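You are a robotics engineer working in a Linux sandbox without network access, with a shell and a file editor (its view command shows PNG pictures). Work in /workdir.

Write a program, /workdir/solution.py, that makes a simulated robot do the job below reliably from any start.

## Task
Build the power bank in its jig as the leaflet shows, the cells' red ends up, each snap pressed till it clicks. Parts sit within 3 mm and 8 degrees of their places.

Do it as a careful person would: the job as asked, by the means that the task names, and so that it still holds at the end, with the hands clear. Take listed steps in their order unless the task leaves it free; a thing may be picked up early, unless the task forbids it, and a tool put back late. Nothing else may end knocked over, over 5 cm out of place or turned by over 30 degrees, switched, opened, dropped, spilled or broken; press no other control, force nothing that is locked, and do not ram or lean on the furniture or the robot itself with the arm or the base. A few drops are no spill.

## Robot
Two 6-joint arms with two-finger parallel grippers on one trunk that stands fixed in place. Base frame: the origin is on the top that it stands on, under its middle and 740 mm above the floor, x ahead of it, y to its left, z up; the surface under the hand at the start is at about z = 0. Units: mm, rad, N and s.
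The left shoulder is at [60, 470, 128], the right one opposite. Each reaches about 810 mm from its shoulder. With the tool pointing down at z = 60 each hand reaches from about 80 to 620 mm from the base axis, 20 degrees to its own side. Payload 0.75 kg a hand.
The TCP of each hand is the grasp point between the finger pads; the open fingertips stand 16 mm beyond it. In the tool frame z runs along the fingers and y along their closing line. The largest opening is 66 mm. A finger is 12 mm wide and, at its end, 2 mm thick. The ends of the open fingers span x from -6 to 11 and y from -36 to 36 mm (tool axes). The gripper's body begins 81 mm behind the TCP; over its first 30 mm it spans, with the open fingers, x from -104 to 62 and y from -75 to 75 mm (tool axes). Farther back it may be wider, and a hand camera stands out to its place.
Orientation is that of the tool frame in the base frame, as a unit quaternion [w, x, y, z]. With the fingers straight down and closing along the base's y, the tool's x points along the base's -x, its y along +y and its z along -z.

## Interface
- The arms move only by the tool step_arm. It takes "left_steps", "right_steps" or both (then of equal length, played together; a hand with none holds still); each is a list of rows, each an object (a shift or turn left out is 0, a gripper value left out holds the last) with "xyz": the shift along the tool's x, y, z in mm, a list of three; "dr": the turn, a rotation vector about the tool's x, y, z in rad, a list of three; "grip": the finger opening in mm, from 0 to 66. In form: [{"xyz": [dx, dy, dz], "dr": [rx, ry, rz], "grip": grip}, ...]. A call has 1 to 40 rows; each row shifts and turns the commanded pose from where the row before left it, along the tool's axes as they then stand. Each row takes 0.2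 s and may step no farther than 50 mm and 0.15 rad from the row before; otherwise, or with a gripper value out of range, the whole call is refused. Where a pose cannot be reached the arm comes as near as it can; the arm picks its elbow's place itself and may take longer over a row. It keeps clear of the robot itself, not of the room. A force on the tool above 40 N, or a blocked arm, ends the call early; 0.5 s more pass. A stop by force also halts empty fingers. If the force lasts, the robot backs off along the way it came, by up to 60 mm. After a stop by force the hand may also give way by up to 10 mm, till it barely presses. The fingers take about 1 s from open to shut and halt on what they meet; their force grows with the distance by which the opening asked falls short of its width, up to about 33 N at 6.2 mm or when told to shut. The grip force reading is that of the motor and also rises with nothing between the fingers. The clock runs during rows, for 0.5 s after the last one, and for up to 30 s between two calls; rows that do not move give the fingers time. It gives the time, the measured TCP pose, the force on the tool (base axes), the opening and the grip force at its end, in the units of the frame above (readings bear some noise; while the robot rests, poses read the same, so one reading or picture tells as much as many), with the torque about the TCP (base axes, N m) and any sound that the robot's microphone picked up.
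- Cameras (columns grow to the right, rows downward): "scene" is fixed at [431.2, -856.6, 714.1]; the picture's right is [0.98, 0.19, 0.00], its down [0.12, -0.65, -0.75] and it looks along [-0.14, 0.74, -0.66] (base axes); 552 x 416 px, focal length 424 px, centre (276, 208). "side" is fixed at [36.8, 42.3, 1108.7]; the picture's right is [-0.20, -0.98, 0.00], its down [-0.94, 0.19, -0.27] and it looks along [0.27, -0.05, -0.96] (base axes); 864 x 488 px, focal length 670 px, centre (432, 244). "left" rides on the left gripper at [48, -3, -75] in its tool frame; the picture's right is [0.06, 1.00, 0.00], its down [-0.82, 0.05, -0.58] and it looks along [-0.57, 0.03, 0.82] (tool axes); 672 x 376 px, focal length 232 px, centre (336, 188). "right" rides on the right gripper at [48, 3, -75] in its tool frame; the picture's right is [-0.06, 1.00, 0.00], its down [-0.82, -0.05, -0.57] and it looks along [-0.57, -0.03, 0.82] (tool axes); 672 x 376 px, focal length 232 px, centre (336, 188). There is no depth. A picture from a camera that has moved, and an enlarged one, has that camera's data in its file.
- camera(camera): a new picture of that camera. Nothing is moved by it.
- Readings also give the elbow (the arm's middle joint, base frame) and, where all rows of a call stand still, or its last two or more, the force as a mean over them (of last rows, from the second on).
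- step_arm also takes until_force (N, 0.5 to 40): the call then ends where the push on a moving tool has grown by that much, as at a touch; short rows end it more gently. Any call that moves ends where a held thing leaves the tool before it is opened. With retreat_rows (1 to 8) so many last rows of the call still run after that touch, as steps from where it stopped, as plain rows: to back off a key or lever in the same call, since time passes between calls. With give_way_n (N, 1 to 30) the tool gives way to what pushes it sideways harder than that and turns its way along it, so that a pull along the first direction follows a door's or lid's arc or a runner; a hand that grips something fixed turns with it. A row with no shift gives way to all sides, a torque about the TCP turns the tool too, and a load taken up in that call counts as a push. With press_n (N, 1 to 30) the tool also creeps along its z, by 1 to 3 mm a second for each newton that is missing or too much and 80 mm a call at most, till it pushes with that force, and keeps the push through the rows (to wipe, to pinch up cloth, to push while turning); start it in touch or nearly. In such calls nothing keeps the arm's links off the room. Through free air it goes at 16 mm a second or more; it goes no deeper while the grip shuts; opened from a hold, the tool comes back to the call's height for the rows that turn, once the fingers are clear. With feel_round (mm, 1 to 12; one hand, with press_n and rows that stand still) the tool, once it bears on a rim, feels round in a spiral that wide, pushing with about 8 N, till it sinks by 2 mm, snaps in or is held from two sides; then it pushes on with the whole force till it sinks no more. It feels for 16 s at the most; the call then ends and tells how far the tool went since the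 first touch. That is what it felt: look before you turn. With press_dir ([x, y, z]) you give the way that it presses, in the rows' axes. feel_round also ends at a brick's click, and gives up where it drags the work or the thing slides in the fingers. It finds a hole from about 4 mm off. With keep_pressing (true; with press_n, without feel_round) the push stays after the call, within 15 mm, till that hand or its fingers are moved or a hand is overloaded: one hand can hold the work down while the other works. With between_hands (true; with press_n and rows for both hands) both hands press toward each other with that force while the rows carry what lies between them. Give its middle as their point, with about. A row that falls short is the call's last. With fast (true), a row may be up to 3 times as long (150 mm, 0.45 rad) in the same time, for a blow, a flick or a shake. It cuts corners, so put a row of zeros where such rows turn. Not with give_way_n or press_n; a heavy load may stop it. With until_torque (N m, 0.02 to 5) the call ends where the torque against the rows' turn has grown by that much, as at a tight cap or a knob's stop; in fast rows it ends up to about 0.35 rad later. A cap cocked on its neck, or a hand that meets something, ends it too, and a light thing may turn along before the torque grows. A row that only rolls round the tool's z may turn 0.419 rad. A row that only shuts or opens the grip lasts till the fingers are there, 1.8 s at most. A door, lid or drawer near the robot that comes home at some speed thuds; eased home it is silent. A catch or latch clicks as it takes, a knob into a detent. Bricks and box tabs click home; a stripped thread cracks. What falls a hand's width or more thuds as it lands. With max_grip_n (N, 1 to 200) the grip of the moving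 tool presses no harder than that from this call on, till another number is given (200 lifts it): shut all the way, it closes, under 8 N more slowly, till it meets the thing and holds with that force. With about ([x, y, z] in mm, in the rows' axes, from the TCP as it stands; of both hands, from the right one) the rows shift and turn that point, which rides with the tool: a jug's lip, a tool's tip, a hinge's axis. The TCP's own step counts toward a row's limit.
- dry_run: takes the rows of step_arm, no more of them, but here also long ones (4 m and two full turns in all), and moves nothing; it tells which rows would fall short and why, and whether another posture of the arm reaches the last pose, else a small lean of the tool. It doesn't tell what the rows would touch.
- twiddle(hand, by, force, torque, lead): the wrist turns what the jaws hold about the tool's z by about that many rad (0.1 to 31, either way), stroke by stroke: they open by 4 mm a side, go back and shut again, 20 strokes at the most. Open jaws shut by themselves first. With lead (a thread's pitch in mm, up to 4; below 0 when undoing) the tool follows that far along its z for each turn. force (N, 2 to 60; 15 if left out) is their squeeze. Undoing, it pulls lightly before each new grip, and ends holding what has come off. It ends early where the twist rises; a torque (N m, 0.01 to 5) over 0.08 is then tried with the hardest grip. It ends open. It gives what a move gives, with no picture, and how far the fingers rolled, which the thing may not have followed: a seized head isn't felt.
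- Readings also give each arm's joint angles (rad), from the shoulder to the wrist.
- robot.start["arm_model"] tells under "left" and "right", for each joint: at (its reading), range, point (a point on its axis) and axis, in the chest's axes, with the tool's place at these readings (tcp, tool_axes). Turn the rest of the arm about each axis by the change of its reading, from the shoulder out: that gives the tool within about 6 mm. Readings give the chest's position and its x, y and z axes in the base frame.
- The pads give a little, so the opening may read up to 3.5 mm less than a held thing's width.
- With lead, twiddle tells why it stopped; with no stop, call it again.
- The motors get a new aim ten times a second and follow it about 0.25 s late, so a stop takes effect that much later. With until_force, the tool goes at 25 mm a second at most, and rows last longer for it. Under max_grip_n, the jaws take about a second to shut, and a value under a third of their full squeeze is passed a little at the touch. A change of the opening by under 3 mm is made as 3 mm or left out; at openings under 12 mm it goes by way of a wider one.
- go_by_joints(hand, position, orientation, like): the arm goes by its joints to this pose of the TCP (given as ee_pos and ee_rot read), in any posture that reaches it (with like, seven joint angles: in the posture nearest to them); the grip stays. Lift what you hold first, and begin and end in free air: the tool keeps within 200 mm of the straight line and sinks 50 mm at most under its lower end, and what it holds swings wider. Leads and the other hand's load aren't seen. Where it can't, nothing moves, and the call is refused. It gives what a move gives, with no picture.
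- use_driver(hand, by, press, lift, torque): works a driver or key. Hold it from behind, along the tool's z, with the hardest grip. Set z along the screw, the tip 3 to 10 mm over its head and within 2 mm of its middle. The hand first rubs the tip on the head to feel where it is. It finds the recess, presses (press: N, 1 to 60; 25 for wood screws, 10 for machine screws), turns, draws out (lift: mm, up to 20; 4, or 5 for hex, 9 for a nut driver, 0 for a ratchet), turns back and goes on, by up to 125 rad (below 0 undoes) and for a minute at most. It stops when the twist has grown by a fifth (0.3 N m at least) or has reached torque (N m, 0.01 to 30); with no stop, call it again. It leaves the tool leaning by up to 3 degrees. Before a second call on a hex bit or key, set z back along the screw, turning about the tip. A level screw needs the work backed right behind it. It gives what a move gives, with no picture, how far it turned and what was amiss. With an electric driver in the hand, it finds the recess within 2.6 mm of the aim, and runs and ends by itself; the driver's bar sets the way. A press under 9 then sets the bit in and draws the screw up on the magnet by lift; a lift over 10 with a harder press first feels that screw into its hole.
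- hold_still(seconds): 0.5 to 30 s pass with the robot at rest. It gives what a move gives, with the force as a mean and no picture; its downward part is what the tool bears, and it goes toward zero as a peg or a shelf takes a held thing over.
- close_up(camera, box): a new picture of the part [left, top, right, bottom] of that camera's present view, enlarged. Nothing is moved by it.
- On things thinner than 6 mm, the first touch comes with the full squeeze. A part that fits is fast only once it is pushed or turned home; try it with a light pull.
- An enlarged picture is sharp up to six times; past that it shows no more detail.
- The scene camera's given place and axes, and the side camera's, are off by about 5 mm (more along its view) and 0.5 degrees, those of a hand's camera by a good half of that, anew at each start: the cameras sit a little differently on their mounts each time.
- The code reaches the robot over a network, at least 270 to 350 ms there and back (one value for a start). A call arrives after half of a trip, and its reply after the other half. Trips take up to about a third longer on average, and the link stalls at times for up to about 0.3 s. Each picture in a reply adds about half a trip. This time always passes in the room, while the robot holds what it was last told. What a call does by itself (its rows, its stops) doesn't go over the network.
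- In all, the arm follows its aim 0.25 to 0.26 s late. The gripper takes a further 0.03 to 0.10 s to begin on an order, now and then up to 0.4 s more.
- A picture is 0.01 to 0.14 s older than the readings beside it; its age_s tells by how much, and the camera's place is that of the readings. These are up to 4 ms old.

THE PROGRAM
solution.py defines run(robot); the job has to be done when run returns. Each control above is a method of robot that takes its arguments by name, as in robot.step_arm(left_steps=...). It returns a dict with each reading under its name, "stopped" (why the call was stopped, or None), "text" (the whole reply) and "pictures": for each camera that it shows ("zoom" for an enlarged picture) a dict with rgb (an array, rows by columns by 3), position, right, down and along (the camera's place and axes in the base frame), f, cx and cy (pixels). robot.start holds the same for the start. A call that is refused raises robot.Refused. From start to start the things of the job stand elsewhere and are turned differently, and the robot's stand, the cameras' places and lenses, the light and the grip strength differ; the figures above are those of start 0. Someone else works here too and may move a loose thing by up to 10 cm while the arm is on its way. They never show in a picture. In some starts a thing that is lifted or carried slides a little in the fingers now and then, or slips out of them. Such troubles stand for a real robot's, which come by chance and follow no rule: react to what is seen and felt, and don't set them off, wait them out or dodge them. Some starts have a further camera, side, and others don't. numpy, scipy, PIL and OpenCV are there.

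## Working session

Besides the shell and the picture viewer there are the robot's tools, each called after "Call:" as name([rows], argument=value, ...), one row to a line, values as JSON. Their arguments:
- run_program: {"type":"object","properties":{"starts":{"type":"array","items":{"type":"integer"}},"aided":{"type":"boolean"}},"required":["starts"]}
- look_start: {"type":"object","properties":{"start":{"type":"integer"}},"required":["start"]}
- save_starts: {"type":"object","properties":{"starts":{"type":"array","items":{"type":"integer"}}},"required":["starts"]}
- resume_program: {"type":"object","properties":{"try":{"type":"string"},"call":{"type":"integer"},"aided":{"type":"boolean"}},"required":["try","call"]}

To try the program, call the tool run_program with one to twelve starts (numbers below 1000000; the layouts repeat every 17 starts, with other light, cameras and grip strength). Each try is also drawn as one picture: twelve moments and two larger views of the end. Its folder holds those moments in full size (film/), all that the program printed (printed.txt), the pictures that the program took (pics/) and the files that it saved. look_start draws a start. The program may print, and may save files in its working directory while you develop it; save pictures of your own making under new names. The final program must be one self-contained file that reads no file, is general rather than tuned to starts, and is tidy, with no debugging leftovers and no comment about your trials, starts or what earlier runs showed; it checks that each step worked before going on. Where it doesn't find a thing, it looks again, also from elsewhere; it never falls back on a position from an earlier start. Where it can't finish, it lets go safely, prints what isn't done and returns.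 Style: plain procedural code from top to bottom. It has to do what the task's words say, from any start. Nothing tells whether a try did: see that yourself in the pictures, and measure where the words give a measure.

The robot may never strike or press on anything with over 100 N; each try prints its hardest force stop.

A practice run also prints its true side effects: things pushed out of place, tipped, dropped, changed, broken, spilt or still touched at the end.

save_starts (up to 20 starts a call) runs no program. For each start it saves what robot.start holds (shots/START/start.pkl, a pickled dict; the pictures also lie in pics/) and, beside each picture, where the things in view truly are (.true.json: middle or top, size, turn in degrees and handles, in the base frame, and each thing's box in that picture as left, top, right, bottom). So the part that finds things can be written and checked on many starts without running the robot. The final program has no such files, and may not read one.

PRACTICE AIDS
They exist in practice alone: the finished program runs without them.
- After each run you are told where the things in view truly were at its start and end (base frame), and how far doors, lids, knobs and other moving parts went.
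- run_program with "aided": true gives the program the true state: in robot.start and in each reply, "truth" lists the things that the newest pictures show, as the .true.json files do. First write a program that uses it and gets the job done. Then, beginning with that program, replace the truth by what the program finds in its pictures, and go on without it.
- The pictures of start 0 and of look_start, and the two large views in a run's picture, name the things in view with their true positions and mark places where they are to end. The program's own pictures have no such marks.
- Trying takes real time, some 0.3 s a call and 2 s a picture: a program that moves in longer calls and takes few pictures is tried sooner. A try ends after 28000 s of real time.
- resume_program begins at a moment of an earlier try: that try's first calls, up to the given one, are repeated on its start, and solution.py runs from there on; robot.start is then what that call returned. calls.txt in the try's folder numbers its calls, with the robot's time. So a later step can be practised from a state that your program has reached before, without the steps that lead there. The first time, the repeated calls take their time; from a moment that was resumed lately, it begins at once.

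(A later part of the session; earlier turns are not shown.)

```bash
cd /workdir && cat src/52_calibrate.py src/55_find.py src/58_survey.py
```

```text
# ---------------------------------------------------------------- calibrating the arms against the jig

def fit_mount(arm, views):
    """Finds where the camera sits on the hand, from the fingertips in its pictures."""
    wedges = shape(*[solid((np.array(WEDGE) + Y * views[0].opening / 2) * [1, side, 1], (30, 35, 30), 1.0) for side in SIDES])
    wedges.samples = wedges.samples[wedges.samples[:, 2] > -8]
    own = [Record(**{**vars(view), "pose": arm.mount, "fingers": []}) for view in views[:4]]
    pose = np.eye(4)
    for reach in (6.0, 2.0):
        result = fit(own, thing(wedges, pose), [], np.r_[4, 4, 4, 0.01 * DEG, 0.01 * DEG, 0.2 * DEG], reach, np.eye(4))
        pose = result.pose
    arm.mount = arm.first_mount = inverse(pose) @ arm.mount
    for view in views:
        place_view(view)


def fit_jig(view, pose, reach):
    """Fits the jig in one picture, without relying on how the camera is turned."""
    step = max(1.0, reach / 10)
    pose = coarse_search([view], thing(JIG, pose), [], reach, np.array([0] if reach < 10 else [-6, -3, 0, 3, 6]) * DEG, step)
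    for span in (3 * step, 2.0):
        result = fit([view], thing(JIG, pose), [], spread(20, 20, 5, 5), span)
        pose = result.pose
    result.view = view
    result.score = result.quality * min(result.support / 150, 1) * math.sqrt(colour_match(view, thing(JIG, pose), []))
    return result


def note_jig(scene, result):
    """Notes in a picture where the jig lies in the camera's axes."""
    view = result.view
    lever = np.eye(6)
    lever[:3, 3:] = np.cross(np.eye(3), result.pose[:3, 3] - view.pose[:3, 3]).T
    noise = 4 * result.covariance + lever @ np.diag(spread(0.3, 0.3, 0.1, 0.1) ** 2) @ lever.T
    view.jig, view.trust = inverse(view.pose) @ result.pose, np.linalg.inv(np.linalg.cholesky(noise))
    scene.sights.append(Record(arm=view.arm, joints=view.joints, jig=view.jig, trust=view.trust))


def adjust(scene):
    """Solves for the errors of the joints and of the mounts that make all pictures of the jig agree."""
    arms, seen, jig = scene.arms, scene.sights, scene.jig.pose
    doubt = np.r_[[2.5 * DEG] * 6, 0.6, 0.6, 0.6, [0.35 * DEG] * 2]

    def settle(values):
        for arm, own in zip(arms, values[3:].reshape(len(arms), -1)):
            arm.errors, arm.offsets, arm.flange = own, own[:6], frame(own[6:9])
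            arm.mount = frame(TIP, turn(np.r_[own[9:], 0])) @ frame(-TIP) @ arm.first_mount
        return flat(values[0], values[1], 0, values[2])

    def misses(values):
        pose = settle(values)
        return np.concatenate([view.trust @ difference(tool_at(view.arm, view.joints) @ view.arm.mount @ view.jig, pose)
                               for view in seen] + [arm.errors / doubt for arm in arms])

    first = np.concatenate([[jig[0, 3], jig[1, 3], yaw_of(jig)]] + [arm.errors for arm in arms])
    scale = np.r_[5, 5, 0.02, np.tile(doubt, len(arms))]
    scene.jig.pose = settle(least_squares(misses, first, loss="soft_l1", f_scale=2.0, x_scale=scale, xtol=1e-4, ftol=1e-3).x)


def spot_jig(views):
    """The best fit of the jig in pictures from an arm that is not calibrated yet."""
    results = []
    for view in views:
        plan, low = colour_plan([view], SOOT, 14)
        for pose in patches(plan, 1, low, np.array([0, 0, 95, 54]), np.array([0, 0, 135, 90]), np.arange(-180, 0, 8) * DEG, 3):
            results.append(fit_jig(view, pose, 20))
    return sorted(results, key=lambda result: -result.score)

# ---------------------------------------------------------------- finding things by their colour and outline

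GRID = 2.5  # mm for each pixel of a plan of the table


def colour_gap(rgb, colour):
    ratio = np.log((rgb + 20) / (colour + 20))
    level = ratio.mean(-1)
    return ((ratio - level[..., None]) ** 2).sum(-1) + 0.08 * level ** 2


def colour_plan(views, colour, height, ignored=()):
    """A plan of how much the pictures show a colour at a height, with the place of the plan's first pixel."""
    outlines = [at_height(view, np.array(view.rgb.shape[1::-1]) * [(0, 0), (1, 0), (1, 1), (0, 1)], height) for view in views]
    low = np.maximum(np.vstack(outlines).min(0)[:2], (-250, -720))
    size = np.maximum((np.minimum(np.vstack(outlines).max(0)[:2], (850, 720)) - low) / GRID, 8).astype(int)
    total, seen = np.zeros(size[::-1], np.float32), np.zeros(size[::-1], np.float32)
    colour = np.float32(colour)
    tolerance = 0.4 * max(colour_gap(np.float32(TABLE), colour), colour_gap(np.float32(TABLE), np.float32(STEEL)))
    for view, outline in zip(views, outlines):
        small = cv2.resize(view.rgb, None, fx=0.5, fy=0.5, interpolation=cv2.INTER_AREA).astype(np.float32)
        alike = np.exp(-colour_gap(small, colour) / tolerance).astype(np.float32)
        clear = np.ones_like(alike)
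        for points in [apply(item.pose, piece.points) for item in view.fingers + list(ignored) for piece in item.shape.solids]:
            if apply(inverse(view.pose), points)[:, 2].min() > 5:
                cv2.fillConvexPoly(clear, cv2.convexHull(np.round(project(view, points) / 2).astype(np.int32)), 0)
        warp = cv2.getPerspectiveTransform(np.float32(project(view, outline) / 2 - 0.5), np.float32((outline[:, :2] - low) / GRID))
        clear = cv2.erode(clear, np.ones((5, 5)))
        total += cv2.warpPerspective(alike * clear, warp, tuple(size.tolist()))
        seen += cv2.warpPerspective(clear, warp, tuple(size.tolist()))
    return total / np.maximum(seen, 1), low


def table_outline(views):
    """The convex outline of the table top, as far as the pictures show it."""
    plan, low = colour_plan(views, TABLE, 0)
    rows, columns = np.nonzero(cv2.erode(np.uint8(plan > 0.45), np.ones((7, 7))))
    return low + GRID * cv2.convexHull(np.c_[columns, rows].astype(np.int32))[:, 0]


def open_ground(size, low, scene):
    """A plan that is 1 where a loose thing may lie."""
    plan = np.zeros(size, np.float32)
    outlines = [(scene.table, 1)]
    outlines += [(corners_of(item)[:, :2], 0) for item in scene.loose]
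    for item in scene.fixtures:
        for piece in item.shape.solids:
            points = apply(item.pose, piece.points)
            if item.shape is LEAFLET:
                points = np.vstack([points, points + 400 * item.pose[:3, 1]])
            if item.shape not in (TRAY, RACK) and points[:, 2].max() > 9:
                outlines.append((points[:, :2], 0))
    for points, value in outlines:
        cv2.fillConvexPoly(plan, cv2.convexHull(np.round((points - low) / GRID).astype(np.int32)), value)
    return plan


def patch_kernel(inner, outer, yaw):
    """Gives the mean over a turned rectangle, less that over its surround; both are (x, y, length, width)."""
    count = math.ceil((norm(outer[:2]) + norm(outer[2:]) / 2) / GRID)
    x, y = np.meshgrid(*[np.arange(-count, count + 1) * GRID] * 2)
    along, across = x * math.cos(yaw) + y * math.sin(yaw), y * math.cos(yaw) - x * math.sin(yaw)
    inside, within = ((abs(along - r[0]) <= r[2] / 2) & (abs(across - r[1]) <= r[3] / 2) for r in (inner, outer))
    return np.float32(inside / inside.sum() - 0.7 * (within & ~inside) / (within & ~inside).sum())


def patches(plan, free, low, inner, outer, yaws, most):
    """The places and turns at which a rectangle stands out of a plan, the clearest first."""
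    scores = np.array([cv2.filter2D(plan, -1, patch_kernel(inner, outer, yaw), borderType=cv2.BORDER_CONSTANT) for yaw in yaws])
    best, found = scores.max(0) * free, []
    while len(found) < most and best.max() > 0.04:
        row, column = np.unravel_index(best.argmax(), best.shape)
        found.append(flat(*(low + GRID * np.array([column, row])), 0, yaws[scores[:, row, column].argmax()]))
        cv2.circle(best, (int(column), int(row)), int(max(0.8 * min(inner[2:]), 16) / GRID), 0, -1)
    return found


def hunches(views, model, rest, scene, most):
    """Poses in which the colours suggest that a thing lies."""
    length, width, height = np.ptp(apply(rest, model.corners), axis=0)
    middle = apply(rest, model.middle)[2]
    marks = [(model.colour, middle + (0 if model is CELL else 0.35 * height), np.array([0, 0, length, width]))]
    yaws = [0.0] if abs(length - width) < 2 else np.arange(0, 360 if model is CIRCUIT else 180, 10) * DEG
    if model is CELL and height > 60:
        marks.append((WHITE, middle + height / 2, np.array([0, 0, 13, 13])))
    if model is EMITTER:
        marks.append(((232, 232, 165), middle + height / 2, np.array([0, 0, 10, 10])))
    if model is CIRCUIT:
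        marks.append((PORT, middle + height / 2, np.array([-19, 0, 13, 25])))
    poses = []
    for colour, level, inner in marks:
        plan, low = colour_plan(views, colour, level, [item for item in scene.fixtures if item.shape in (MAST, ARM_BASE)])
        free = open_ground(plan.shape, low, scene)
        poses.append(patches(plan * free, free, low, inner, inner + [0, 0, 20, 20], yaws, most))
    return [found[k] @ rest for k in range(most) for found in poses if k < len(found)]


def fixture_hunches(views, model, scene):
    length, width, height = model.high - model.low
    plan, low = colour_plan(views, CARD if model is CARTON else TABLE, height if model is not LEAFLET else 0)
    free = open_ground(plan.shape, low, scene)
    if model is CARTON:
        return patches(plan, cv2.dilate(free, np.ones((100, 100))), low, np.array([0, 0, length, width]),
                       np.array([0, 0, length + 40, width + 40]), np.arange(0, 180, 6) * DEG, 1)
    if model is LEAFLET:
        return patches(1 - plan, cv2.erode(free, np.ones((40, 40))), low, np.array([0, 55, length, 110]),
                       np.array([0, 35, length + 40, 150]), np.arange(-130, -49, 2) * DEG, 4)
    for item in scene.fixtures:
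        cv2.fillConvexPoly(plan, cv2.convexHull(np.round((corners_of(item)[:, :2] - low) / GRID).astype(np.int32)), 1)
    return patches((1 - plan) * free, free, low, np.array([0, 0, length, width]), np.array([0, 0, length + 30, width + 30]),
                   np.arange(-180, 0, 4) * DEG, 3)


def find_fixture(views, model, scene):
    """Finds one of the large things, which no single picture shows whole; None if it is not there."""
    yaws = [0, math.pi / 2] if model is CARTON else [0]
    best = None
    for item in [turned(thing(model, pose), yaw) for pose in fixture_hunches(views, model, scene) for yaw in yaws]:
        nearest = sorted(views, key=lambda view: -share_shown(view, item) / pixel_size(view, item))[:5]
        turns = np.array([-20, -13, -6, 0, 6, 13, 20] if model is CARTON else [-3, 0, 3]) * DEG
        item.pose = coarse_search(nearest, item, [], 80 if model in (CARTON, LEAFLET) else 35, turns, 7 if model in (CARTON, LEAFLET) else 5)
        for reach in (16, 8):
            result = fit(nearest, item, [], spread(25, 0.1, 0.01, 8), reach)
            item.pose = result.pose
        item.score = result.quality * min(result.support / 120, 1)
        if item.score > (best.score if best else 0.2):
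            best = item
    return best


def share_shown(view, item):
    points = apply(item.pose, item.shape.samples[::max(1, len(item.shape.samples) // 30), :3])
    pixels = project(view, points)
    shown = in_picture(view, pixels)
    if shown.any():
        shown &= cast(view.pose[:3, 3], rays_of(view, pixels), view.fingers)[2] < 0
    return shown.mean()


def colour_match(view, item, others):
    """How well the colours of a thing agree with a picture, from 0 to 1."""
    outline = project(view, corners_of(item))
    pixels = np.stack(np.meshgrid(*[np.linspace(a, b, 36) for a, b in zip(outline.min(0), outline.max(0))]), -1)
    seen, pixels = read(view.rgb, pixels).reshape(-1, 3).astype(float), pixels.reshape(-1, 2)
    _, colour, owner = cast(view.pose[:3, 3], rays_of(view, pixels), [item] + list(others) + view.fingers)
    own = (owner == 0) & in_picture(view, pixels)
    if own.sum() < 20:
        return 0.0
    glares = (0, 0.15, 0.35, 0.6) if item.shape in (CIRCUIT, EMITTER) else (0,)
    shades = (0.5, 1, 1.8) if item.shape is SLEEVE else (1,)
    gaps = [colour_gap(seen[own], shade * colour[own] * (1 - glare) + 235 * glare) for glare in glares for shade in shades]
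    return np.exp(-np.min(gaps, axis=0) / 0.05).mean()


def neighbours(item, things, distance=110):
    return [other for other in things if other is not item
            and norm(middle_of(other) - middle_of(item)) < distance + item.shape.radius + other.shape.radius]


def judge(view, item, others, reach, yaws, prior):
    """Searches one picture near a supposed pose; gives the fit with a score from 0 to 1."""
    step = max(1.0, 1.8 * pixel_size(view, item), reach / 12)
    pose = coarse_search([view], item, others, reach, yaws, step)
    result = fit([view], thing(item.shape, pose), others, prior, 2.5 * step, item.pose)
    result.score = result.quality * math.sqrt(colour_match(view, thing(item.shape, result.pose), others))
    return result


def examine(views, item, things, reach, yaws, lean=3.0):
    """Fits a thing near its supposed pose in the pictures that show it best; gives it with a score."""
    shares = [share_shown(view, item) for view in views]
    ranked = sorted(range(len(views)), key=lambda k: -shares[k] ** 2 / pixel_size(views[k], item))
    views = [views[k] for k in ranked[:4] if shares[k] >= max(0.3, max(shares) - 0.4)]
    others = neighbours(item, things)
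    results = [judge(view, item, others, reach, yaws, spread(reach, 8, lean, 10)) for view in views]
    if not results:
        return Record(shape=item.shape, pose=item.pose, score=0.0)
    first = int(np.argmax([result.score for result in results]))
    best, scores = results[first], [results[first].score]
    for view in views[:first] + views[first + 1:] if best.score > 0.25 else []:
        result = judge(view, thing(item.shape, best.pose), others, 8, [0], best.covariance + np.diag(spread(1.5, 1, 0.5, 0.5) ** 2))
        scores.append(result.score)
        if result.score > 0.7 * scores[0]:
            best = result
    return Record(shape=item.shape, pose=best.pose, score=(max(scores) + np.mean(scores)) / 2)


def sightings(views, model, rest, scene, most, wanted):
    """The things of one kind that the pictures show resting in a given way, the surest first."""
    upright = abs(rest[2, 2]) > 0.7
    quarters = range(2) if model is SLEEVE else [0] if model.repeats > 1 and upright else [0, 2]
    yaws = [0] if model.repeats == ROUND and upright else np.array([-18, -12, -6, 0, 6, 12, 18]) * DEG
    found = []
    for pose in hunches(views, model, rest, scene, most):
        item = thing(model, pose)
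        sure = [other for other in found if other.score > (0.62 if model is DISPLAY else 0.48)]
        if len(sure) < wanted and all(norm(middle_of(item) - middle_of(other)) > 14 for other in sure):
            reach = 25 if model in (CELL, SLEEVE) else 15
            tries = [examine(views, turned(item, k * math.pi / 2), scene.fixtures + scene.loose, reach, yaws) for k in quarters]
            best = max(tries, key=lambda s: s.score)
            found = sorted(found + [best], key=lambda s: -s.score)
            found = [a for k, a in enumerate(found) if all(norm(middle_of(a) - middle_of(b)) > 16 for b in found[:k])]
    return found

# ---------------------------------------------------------------- getting to know the table

NEEDED = {SLEEVE: 1, UPPER: 1, PLATE: 1, CELL: 8, LOWER: 1, CAP: 1, CIRCUIT: 1, DISPLAY: 1, EMITTER: 1, KNOB: 1}
SMALL = (DISPLAY, EMITTER, KNOB)


def swing_to(arm, joints):
    """A plain swing, for moves high above the table."""
    follow(arm, joint_path(arm, arm.joints, joints))


def sweep(arm, move, turns):
    """Pictures of the table on a ring round the arm's base."""
    side, views = np.sign(arm.points[1, 1]), []
    for heading in turns:
        target = arm.points[1] * [1, 1, 0] + turn(Z * side * heading * DEG) @ X * 430
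        move(arm, joints_for(arm, viewpoint(arm, target, 430, 12 * DEG, 0, side * 90 * DEG)))
        views.append(look(arm))
    move(arm, arm.rest)
    return views


def calibrate(scene, arm):
    """Looks at the jig from several sides to learn the errors of an arm's readings."""
    views = []
    for distance, *angles in ((360, 20, 0, 0), (290, 30, 35, 0), (290, 30, -35, 0), (290, 22, 0, 90), (290, 12, 0, 165),
                              (290, 22, 0, -90), (420, 45, 0, 0)):
        joints = joints_for(arm, viewpoint(arm, scene.jig.pose[:3, 3], distance, *np.radians(angles)))
        if joints is None:
            continue
        swing_to(arm, joints)
        views.append(look(arm))
        result = fit_jig(views[-1], scene.jig.pose, 25)
        if result.score < 0.4:
            result = max([result] + spot_jig(views[-1:]), key=lambda found: found.score)
        if result.score > 0.33:
            note_jig(scene, result)
            adjust(scene)
    swing_to(arm, arm.rest)
    if sum(view.jig is not None for view in views) < 3:
        raise Setback("the %s hand's camera does not make out the jig" % arm.name)
    return views


def lettered_end_up(views, sleeve):
    """Turns the pose of a lying sleeve so that its z points to the end that the wider line of lettering is nearer to."""
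    view = max(views, key=lambda view: share_shown(view, sleeve) ** 2 / pixel_size(view, sleeve))
    pose = judge(view, sleeve, [], 6, [0], spread(4, 4, 1, 2)).pose
    face = 28.5 * np.sign(pose[2, 1])
    spots = np.array([[(side * x, face, z + rise) for side in SIDES for x in range(28, 35) for rise in (-2, 0, 2)] for z in (49, 35)])
    upper, lower = read(view.rgb, project(view, apply(pose, spots)))[..., 0].mean(1)
    return sleeve.pose if upper > lower else sleeve.pose @ frame(Z * 84, turn(Y * math.pi))


def missing(scene, model):
    return NEEDED[model] - sum(item.shape is model for item in scene.loose + scene.built)


def find_parts(scene, views, models):
    """Adds to the scene those parts of the given kinds that are missing from it and show in the pictures."""
    for model in models:
        for rotation in ON_SIDE[:1] + UPRIGHT if model is SLEEVE else UPRIGHT + ON_SIDE[:1] if model is CELL else UPRIGHT:
            wanted = missing(scene, model)
            rest = raised(resting(model, rotation), 10 if model in SMALL + (PLATE,) else 0)
            for item in sightings(views, model, rest, scene, wanted + 5, wanted)[:wanted] if wanted > 0 else []:
                if item.score > 0.33:
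                    if model is SLEEVE and rotation is ON_SIDE[0]:
                        item.pose = lettered_end_up(views, item)
                    scene.loose.append(item)


def look_over(scene, place, distance, swings):
    """Pictures of a place from the nearer arm, from several sides."""
    arm, views = min(scene.arms, key=lambda arm: norm(arm.points[1] - place)), []
    for swing in swings:
        reachable = (joints_for(arm, viewpoint(arm, place, distance, lean * DEG, swing * DEG)) for lean in (25, 12, 0, 38))
        joints = next((q for q in reachable if q is not None and headroom(arm, q, obstacles(scene)) > 20), None)
        if joints is not None:
            travel(scene, arm, joints)
            views.append(look(arm))
    return views


def survey(scene):
    """Calibrates the arms and finds the jig, the furniture and the parts."""
    swing_to(scene.arms[1], scene.arms[1].rest)
    views = []
    for arm in scene.arms:
        own = sweep(arm, swing_to, range(-100, 9, 18))
        fit_mount(arm, own)
        views += own
    found = spot_jig(views)
    if not found or found[0].score < 0.3:
        raise Setback("the jig is not to be seen")
    scene.jig.pose = flat(*found[0].pose[:2, 3], 0, yaw_of(found[0].pose))
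    note_jig(scene, found[0])
    adjust(scene)
    for arm in scene.arms:
        views += calibrate(scene, arm)
    views = [place_view(view) for view in views]
    scene.table = table_outline(views)
    for model in (LEAFLET, CARTON, RACK, TRAY):
        item = find_fixture(views, model, scene)
        scene.fixtures += [item] if item else []
        if item and model is TRAY:
            views += look_over(scene, item.pose[:3, 3], 270, (-25, 25))
    find_parts(scene, views, NEEDED)
```

```bash
cd /workdir && cat src/60_space.py src/65_plan.py
```

```text
# ---------------------------------------------------------------- keeping clear of things

def surface(points, spacing):
    """Points spread over the surface of the convex hull of the given ones."""
    points, found = np.asarray(points, float), []
    for a, b, c in points[ConvexHull(points).simplices]:
        count = math.ceil(2 * max(norm(b - a), norm(c - a), norm(c - b)) / spacing)
        found += [a + (b - a) * i / count + (c - a) * j / count for i in range(count + 1) for j in range(count + 1 - i)]
    found = np.array(found)
    return np.vstack([points, found[np.unique(np.floor(found / spacing), axis=0, return_index=True)[1]]])


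def box_surface(low, high, spacing):
    return surface([(x, y, z) for x in (low[0], high[0]) for y in (low[1], high[1]) for z in (low[2], high[2])], spacing)


FINGER_POINTS = np.vstack([surface(WEDGE, 3)[surface(WEDGE, 3)[:, 2] > -4], surface(WEDGE, 9), surface(KNUCKLE, 12), surface(SLIDE, 14)])
BODY_POINTS = np.vstack([box_surface((-32, -75, -104), (32, 75, -81), 16), box_surface((30, -24, -110), (70, 24, -62), 16),
                         box_surface((-112, -27, -170), (-45, 27, -92), 16), box_surface((-45, -45, -215), (45, 45, -104), 26)])
LINK_RADIUS = 48
TALLEST_LOOSE = 66


def clearance(points, things, most=30.0):
    """The least distance from the points to the things, if it is under the given one."""
    low, high = points.min(0), points.max(0)
    for item in things:
        corners = corners_of(item)
        if (corners.min(0) - high).max() > most or (low - corners.max(0)).max() > most:
            continue
        local = apply(inverse(item.pose), points)
        local = local[np.maximum(item.shape.low - local, local - item.shape.high).max(1) < most]
        for piece in item.shape.solids if len(local) else []:
            if np.ptp(piece.points[:, 2]) > 0.2:
                most = min(most, (local @ piece.planes[:, :3].T + piece.planes[:, 3]).max(1).min())
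    return most


def hand_points(tool, opening):
    finger = FINGER_POINTS + Y * opening / 2
    return apply(tool, np.vstack([finger, finger * [1, -1, 1], BODY_POINTS]))


def link_clearance(arm, joints, things):
    points = chain(arm, joints + arm.offsets)[2]
    forearm = np.linspace(points[2], points[4], 12)
    tall = [item for item in things if corners_of(item)[:, 2].max() > 100 and item.shape is not ARM_BASE]
    return min(clearance(forearm, tall, LINK_RADIUS + 30), forearm[:, 2].min() - TALLEST_LOOSE / 2) - LINK_RADIUS


def carried_points(arm, joints):
    """Points on the hand and on what it holds."""
    tool = tool_at(arm, joints)
    points = hand_points(tool, arm.opening)
    return points if arm.held is None else np.vstack([points, apply(tool @ arm.in_hand, outline_points(arm.held.shape))])


def outline_points(model):
    return model.samples[::max(1, len(model.samples) // 150), :3]


def obstacles(scene, but=None):
    held = [arm.held for arm in scene.arms]
    return [item for item in scene.fixtures + scene.built + scene.loose if item is not but and item not in held]


def headroom(arm, joints, things):
    """How far the arm and its load are from the things, and from any loose thing that may have been moved."""
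    points = carried_points(arm, joints)
    return min(clearance(points, things), points[:, 2].min() - TALLEST_LOOSE, link_clearance(arm, joints, things))


def ascent(arm, joints, things):
    """A way up into free air, straight as far as the arm's range lets it be."""
    path = [joints]
    while len(path) < 11 and headroom(arm, path[-1], things) < 24:
        higher = joints_for(arm, raised(tool_at(arm, path[-1]), 18), path[-1])
        path.append(path[-1] - np.eye(6)[1] * 0.035 if higher is None or higher[2] < 0.45 else higher)
    return path


def travel(scene, arm, goal):
    """Takes the arm to the given joint readings through free air."""
    for other in scene.arms:
        if other is not arm and abs(other.joints - other.rest).max() > 0.2 and goal is not arm.rest:
            travel(scene, other, other.rest)
    things = obstacles(scene)
    up, down = ascent(arm, arm.joints, things), ascent(arm, goal, things)[::-1]
    ends = np.array([up[-1], down[0]])
    drawn_in = np.c_[ends[:, 0], np.tile([-0.2, 1.5, 0, 1.5], (2, 1)), ends[:, 5]]
    enough = min(18, headroom(arm, ends[0], things) - 2, headroom(arm, ends[1], things) - 2)
    routes = []
    for stops in ([], [ends.mean(0) - np.eye(6)[1] * 0.12], list(ends - np.eye(6)[1] * 0.15), list(drawn_in)):
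        stops = [ends[0]] + stops + [ends[1]]
        path = [joints for a, b in zip(stops, stops[1:]) for joints in joint_path(arm, a, b)]
        routes.append((min(headroom(arm, joints, things) for joints in path), path))
        if routes[-1][0] >= enough:
            break
    room, path = max(routes, key=lambda route: route[0])
    if room < min(enough, 3):
        raise Setback("no clear way for the %s arm" % arm.name)
    follow(arm, up[1:] + path + down[1:])

# ---------------------------------------------------------------- grasps, and the ways in which parts rest

STANDOFF = 70  # how far back along the fingers the hand looks at a part before it takes it
HALF_TIP = 4.85
TILTS = np.arange(-5, 6) * 11.25 * DEG
HALF_TURN = turn(Z * math.pi)


def pinches(middle, size, depth, margin, offsets=(0,), axes=np.eye(3), faces=range(4), flips=(np.eye(3),), cost=0.0):
    """Grasps across the y of a box, from its top (face 0) and round it.

    The fingertips go so deep into the box, but stay a margin away from the faces that it may rest on.
    """
    holds = []
    for face in faces:
        across, tall = size[::-2] if face % 2 else size[::2]
        for x, tilt, flip in itertools.product([x for x in offsets if abs(x) < max(across / 2 - 10, 1)], TILTS, flips):
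            rotation, side = turn(Y * tilt) @ DOWN @ flip, -np.sign(tilt)
            tip = np.array([x - 5 * math.sin(tilt), 0, max(tall / 2 - depth, margin - tall / 2) + HALF_TIP * abs(math.sin(tilt))])
            if abs(tilt) > 30 * DEG:
                tip[0] -= side * max(side * tip[0] + HALF_TIP * math.cos(tilt) + margin - across / 2, 0)
            pose = frame(middle, axes @ turn(Y * face * math.pi / 2)) @ frame(tip - rotation @ TIP, rotation)
            holds.append(Record(pose=pose, width=size[1], cost=cost + abs(x) / 15))
    return holds


def wall_pinch(side, top, tilt, flip):
    """A pinch on a narrow wall of the sleeve, at one of its open ends."""
    rotation = (np.eye(3) if top else turn(X * math.pi)) @ turn(X * tilt) @ turn(Z * math.pi / 2) @ DOWN @ flip
    tip = np.array([49.1 * side, 0, 84 if top else 0]) + 19 * rotation[:, 2] - Y * 9 * rotation[1, 2] / abs(rotation[2, 2])
    return Record(pose=frame(tip - rotation @ TIP, rotation), width=1.8, cost=3.0)


BOTH = (np.eye(3), HALF_TURN)
ACROSS_X, ACROSS_Z = turn(Z * math.pi / 2), turn(X * math.pi / 2)
GRASPS = {
    LOWER: pinches(Z * 13, (90, 47, 26), 13, 2, (0, -22, 22)) + pinches(Z * 13, (90, 26, 47), 20, 2, (0,), ACROSS_Z, flips=BOTH, cost=3),
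    CELL: pinches(Z * 32.5, (18.1, 18.1, 65), 13, 2, (0, -18, 18)),
    UPPER: pinches(Z * 7.5, (90, 47, 15), 12.5, 2, (0, -22, 22)) + pinches(Z * 7.5, (90, 15, 47), 20, 2, (0,), ACROSS_Z, flips=BOTH, cost=3),
    PLATE: pinches(Z * 1.5, (88, 44, 3), 9, -2, faces=(0, 2)) + pinches(Z * 1.5, (88, 44, 3), 9, 0.2, faces=(0, 2), cost=3),
    CIRCUIT: pinches((-19, 0, 8.5), (13.8, 25, 12.6), 12, 2.3, faces=(0,), flips=BOTH),
    EMITTER: pinches(Z * 5.5, (12, 12, 11), 9, 2.8),
    DISPLAY: pinches(Z * 5.5, (24, 16, 11), 12, 2.8, flips=BOTH) + pinches(Z * 5.5, (16, 24, 11), 12, 2.8, (0,), ACROSS_X, flips=BOTH),
    SLEEVE: pinches(Z * 42, (100, 57, 84), 22, 2, (0, -20, 20), flips=BOTH)
            + [wall_pinch(*choice) for choice in itertools.product(SIDES, (True, False), TILTS[[0, 1, 2, -3, -2, -1]], BOTH)],
    CAP: pinches(Z * 7.5, (100, 57, 15), 7.5, 2, (0, -22, 22), flips=BOTH),
    KNOB: pinches(Z * 3.5, (13, 13, 7), 9, 1.5),
}
FINGERTIP_HOLDS = pinches(Z * 0, (40, 0, 0), 0, 0, faces=(0,))[2:-2]

UPRIGHT, UPSIDE_DOWN = [np.eye(3)], [turn(X * math.pi)]
ON_SIDE, ON_END = ([turn(axis * side * math.pi / 2) for side in (-1, 1)] for axis in (X, Y))
STEADY_RESTS = {LOWER: UPRIGHT + UPSIDE_DOWN + ON_SIDE[:1] + ON_END[:1], UPPER: UPRIGHT + ON_END[:1], PLATE: UPRIGHT,
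                CIRCUIT: UPRIGHT, CAP: UPRIGHT, **{model: UPRIGHT + UPSIDE_DOWN + ON_SIDE[:1] for model in (CELL, EMITTER, KNOB)},
                **{model: UPRIGHT + UPSIDE_DOWN + ON_SIDE + ON_END for model in (DISPLAY, SLEEVE)}}


# ---------------------------------------------------------------- choosing arms, grasps and stops on the way

MOVE_COST = 12


def equivalents(model, pose):
    """The poses in which a part looks as it does in this one."""
    count = min(model.repeats, 24)
    if model.repeats == ROUND and abs(pose[2, 2]) < 0.99:
        pose = pose @ flat(0, 0, 0, math.atan2(pose[2, 1], pose[2, 0]))
    return np.array([pose @ flat(0, 0, 0, 2 * math.pi * k / count) for k in range(count)])


def backed(tool, distance):
    return tool @ frame(-Z * distance)


def make_site(model, pose, things, rise=25, drops=(0,), gaps=(9, 4.5), least=1.2, item=None):
    """A place where a part lies or is to lie; a hand may let go of it from any of the drops, opening by any of the gaps."""
    near = [other for other in things if other is not item and norm(middle_of(other) - pose[:3, 3]) < 420 + other.shape.radius]
    return Record(item=item, poses=equivalents(model, pose), things=near, rise=rise, drops=drops, gaps=gaps, least=least)


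def strains(arm, holds, site):
    """A quick measure of how awkward each hold is in each pose (rows) of a site; infinite where it is out of the question."""
    tools = site.poses[:, None] @ np.array([hold.pose for hold in holds])
    along, tips = tools[..., :3, 2], tools[..., 2, 3] + tools[..., 2, :3] @ TIP
    tips -= HALF_TIP * abs(tools[..., 2, 0]) + abs(tools[..., 2, 1]) * [hold.width / 2 for hold in holds]
    wrist = tools[..., :3, 3] - 200 * along - arm.points[1]
    stretch = norm([wrist, wrist + Z * site.rise, wrist - along * STANDOFF], axis=-1).max(0)
    outward, lean = unit(wrist * [1, 1, 0]), np.arccos(np.clip(-along[..., 2], -1, 1))
    cost = ((np.maximum(stretch - 520, 0) / 35) ** 2 + (2 * np.cross(outward, along)[..., 2]) ** 2 + (lean / (31 * DEG)) ** 2
            + 0.5 * (1 + (tools[..., :3, 0] * outward).sum(-1)))
    hopeless = (stretch > 594) | (lean > 60 * DEG) | (norm(wrist[..., :2], axis=-1) < 110) | (tips + site.drops[-1] < -0.5)
    return np.where(hopeless, np.inf, cost)


def stance(arm, hold, pose, site):
    """How an arm holds a part in a pose at a site, with a cost; None if it can't come and go there."""
    tool = pose @ hold.pose
    for drop in site.drops:
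        lowest = hand_points(raised(tool, drop), hold.width)
        if lowest[:, 2].min() > -0.5 and clearance(lowest, site.things, 1) > min(0.4, site.least):
            break
    else:
        return None
    tool = raised(tool, drop)
    joints = joints_for(arm, tool)
    if joints is None:
        return None
    away = [joints_for(arm, goal, joints) for goal in (backed(tool, STANDOFF), raised(tool, site.rise - drop))]
    if any(stop is None for stop in away) or min(link_clearance(arm, stop, site.things) for stop in away + [joints]) < 5:
        return None
    best = None
    for gap in site.gaps:
        opening = min(hold.width + 2 * gap, 66)
        points = [hand_points(backed(tool, distance), opening) for distance in (0, 12, 28, 48, STANDOFF)]
        body = points[0][-len(BODY_POINTS):]
        room = min(clearance(body, site.things, 16) - 4, body[:, 2].min() - 6, clearance(np.vstack(points), site.things, 12),
                   clearance(hand_points(raised(tool, site.rise / 2), hold.width), site.things, 12))
        cost = (9 / (max(room, 0) + 1) + 4 / max(gap, 2) + 2 * drop / (site.drops[-1] + 1) - 3 * min(room, 0)
                + 8 * max(abs(joints[5]) - 2.6, 0) + 8 * max(joints[4] - 1.9, 0))
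        if room > site.least and (best is None or cost < best.cost):
            best = Record(arm=arm, hold=hold, site=site, pose=pose, joints=joints, opening=opening, drop=drop, cost=cost)
    return best


def best_stance(arm, hold, site):
    """The cheapest stance over all poses that are alike at a site; None if there is none."""
    best, awkward = None, strains(arm, [hold], site)[:, 0]
    for k in np.argsort(awkward):
        if awkward[k] + 1 >= (best.cost if best else 40):
            break
        found = stance(arm, hold, site.poses[k], site)
        if found:
            found.cost += awkward[k]
            best = found if best is None or found.cost < best.cost else best
    return best


def free_spots(scene, model, things):
    """Bare places on the table to set a part down: one that suits each arm, and one that suits both."""
    spots = np.array([(x, y, 5.0) for x in range(40, 561, 20) for y in range(-460, 461, 20)])
    room = np.array([cv2.pointPolygonTest(np.float32(scene.table), spot[:2].tolist(), True) - 20 for spot in spots])
    for item in things:
        outline = cv2.convexHull(np.float32(corners_of(item)[:, :2] if item.shape is not MAST else MAST.solids[0].points[:, :2]))
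        room = np.minimum(room, [-cv2.pointPolygonTest(outline, spot[:2].tolist(), True) for spot in spots])
    ease = np.minimum(room - model.radius, 60) / 12 - 100 * (room < model.radius + 10)
    reaches = [norm((spots - arm.points[1])[:, :2], axis=1) for arm in scene.arms]
    scores = [ease - abs(reach - 380) / 40 for reach in reaches + [np.maximum(*reaches)]]
    return [spots[k] * [1, 1, 0] for k in sorted({score.argmax() for score in scores}) if ease[k] > 0]


def stopovers(scene, model, things):
    """Sites on the table at which a part can change hands or grasps."""
    sites = []
    for spot, rotation in itertools.product(free_spots(scene, model, things), STEADY_RESTS[model]):
        repeats = model.repeats if abs(rotation[2, 2]) > 0.9 else 1
        for yaw in np.arange(0, 360 / repeats, 30) * DEG:
            sites.append(make_site(model, flat(*spot, yaw) @ resting(model, rotation), things, rise=30, gaps=(9,), least=4))
    return sites


def best_route(options, sources, stops, target, shunned):
    """The first move on the cheapest way from any source to the target, as (cost, stance to take, stance to put).

    options are pairs of an arm and its holds. A source without an item is the hand itself, holding by the first hold.
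    Costs are guessed at first, and worked out only for the stances on what seems to be the cheapest way.
    """
    sites, pairs = sources + stops + [target], [(arm, hold) for arm, holds in options for hold in holds]
    costs = np.array([np.concatenate([strains(arm, holds, site).min(0) for arm, holds in options]) + 2.5 for site in sites])
    extra = np.array([MOVE_COST + hold.cost + 4 * shunned.count(hold) for arm, hold in pairs])
    stances = {}
    if sources[0].item is None:
        costs[0], costs[0, 0], stances[0, 0] = np.inf, 0, None
    for _ in range(2500):
        to_go, levels = np.r_[np.full(len(sites) - 1, np.inf), 0], []
        for _ in range(4 if stops else 1):
            landing = (costs + to_go[:, None])[len(sources):]
            through = costs + landing.min(0) + extra
            levels.append((through.argmin(1), landing.argmin(0) + len(sources)))
            to_go = np.r_[through.min(1)[:-1], 0]
        here, route = to_go[:len(sources)].argmin(), []
        total = to_go[here]
        if total == np.inf:
            break
        for pair_at, site_after in levels[::-1]:
            if here < len(sites) - 1:
                route += [(here, pair_at[here]), (site_after[pair_at[here]], pair_at[here])]
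                here = route[-1][0]
        unknown = next((key for key in route if key not in stances), None)
        if unknown is None:
            return total, stances[route[0]], stances[route[1]]
        stances[unknown] = best_stance(*pairs[unknown[1]], sites[unknown[0]])
        costs[unknown] = stances[unknown].cost if stances[unknown] else np.inf
    return math.inf, None, None
```

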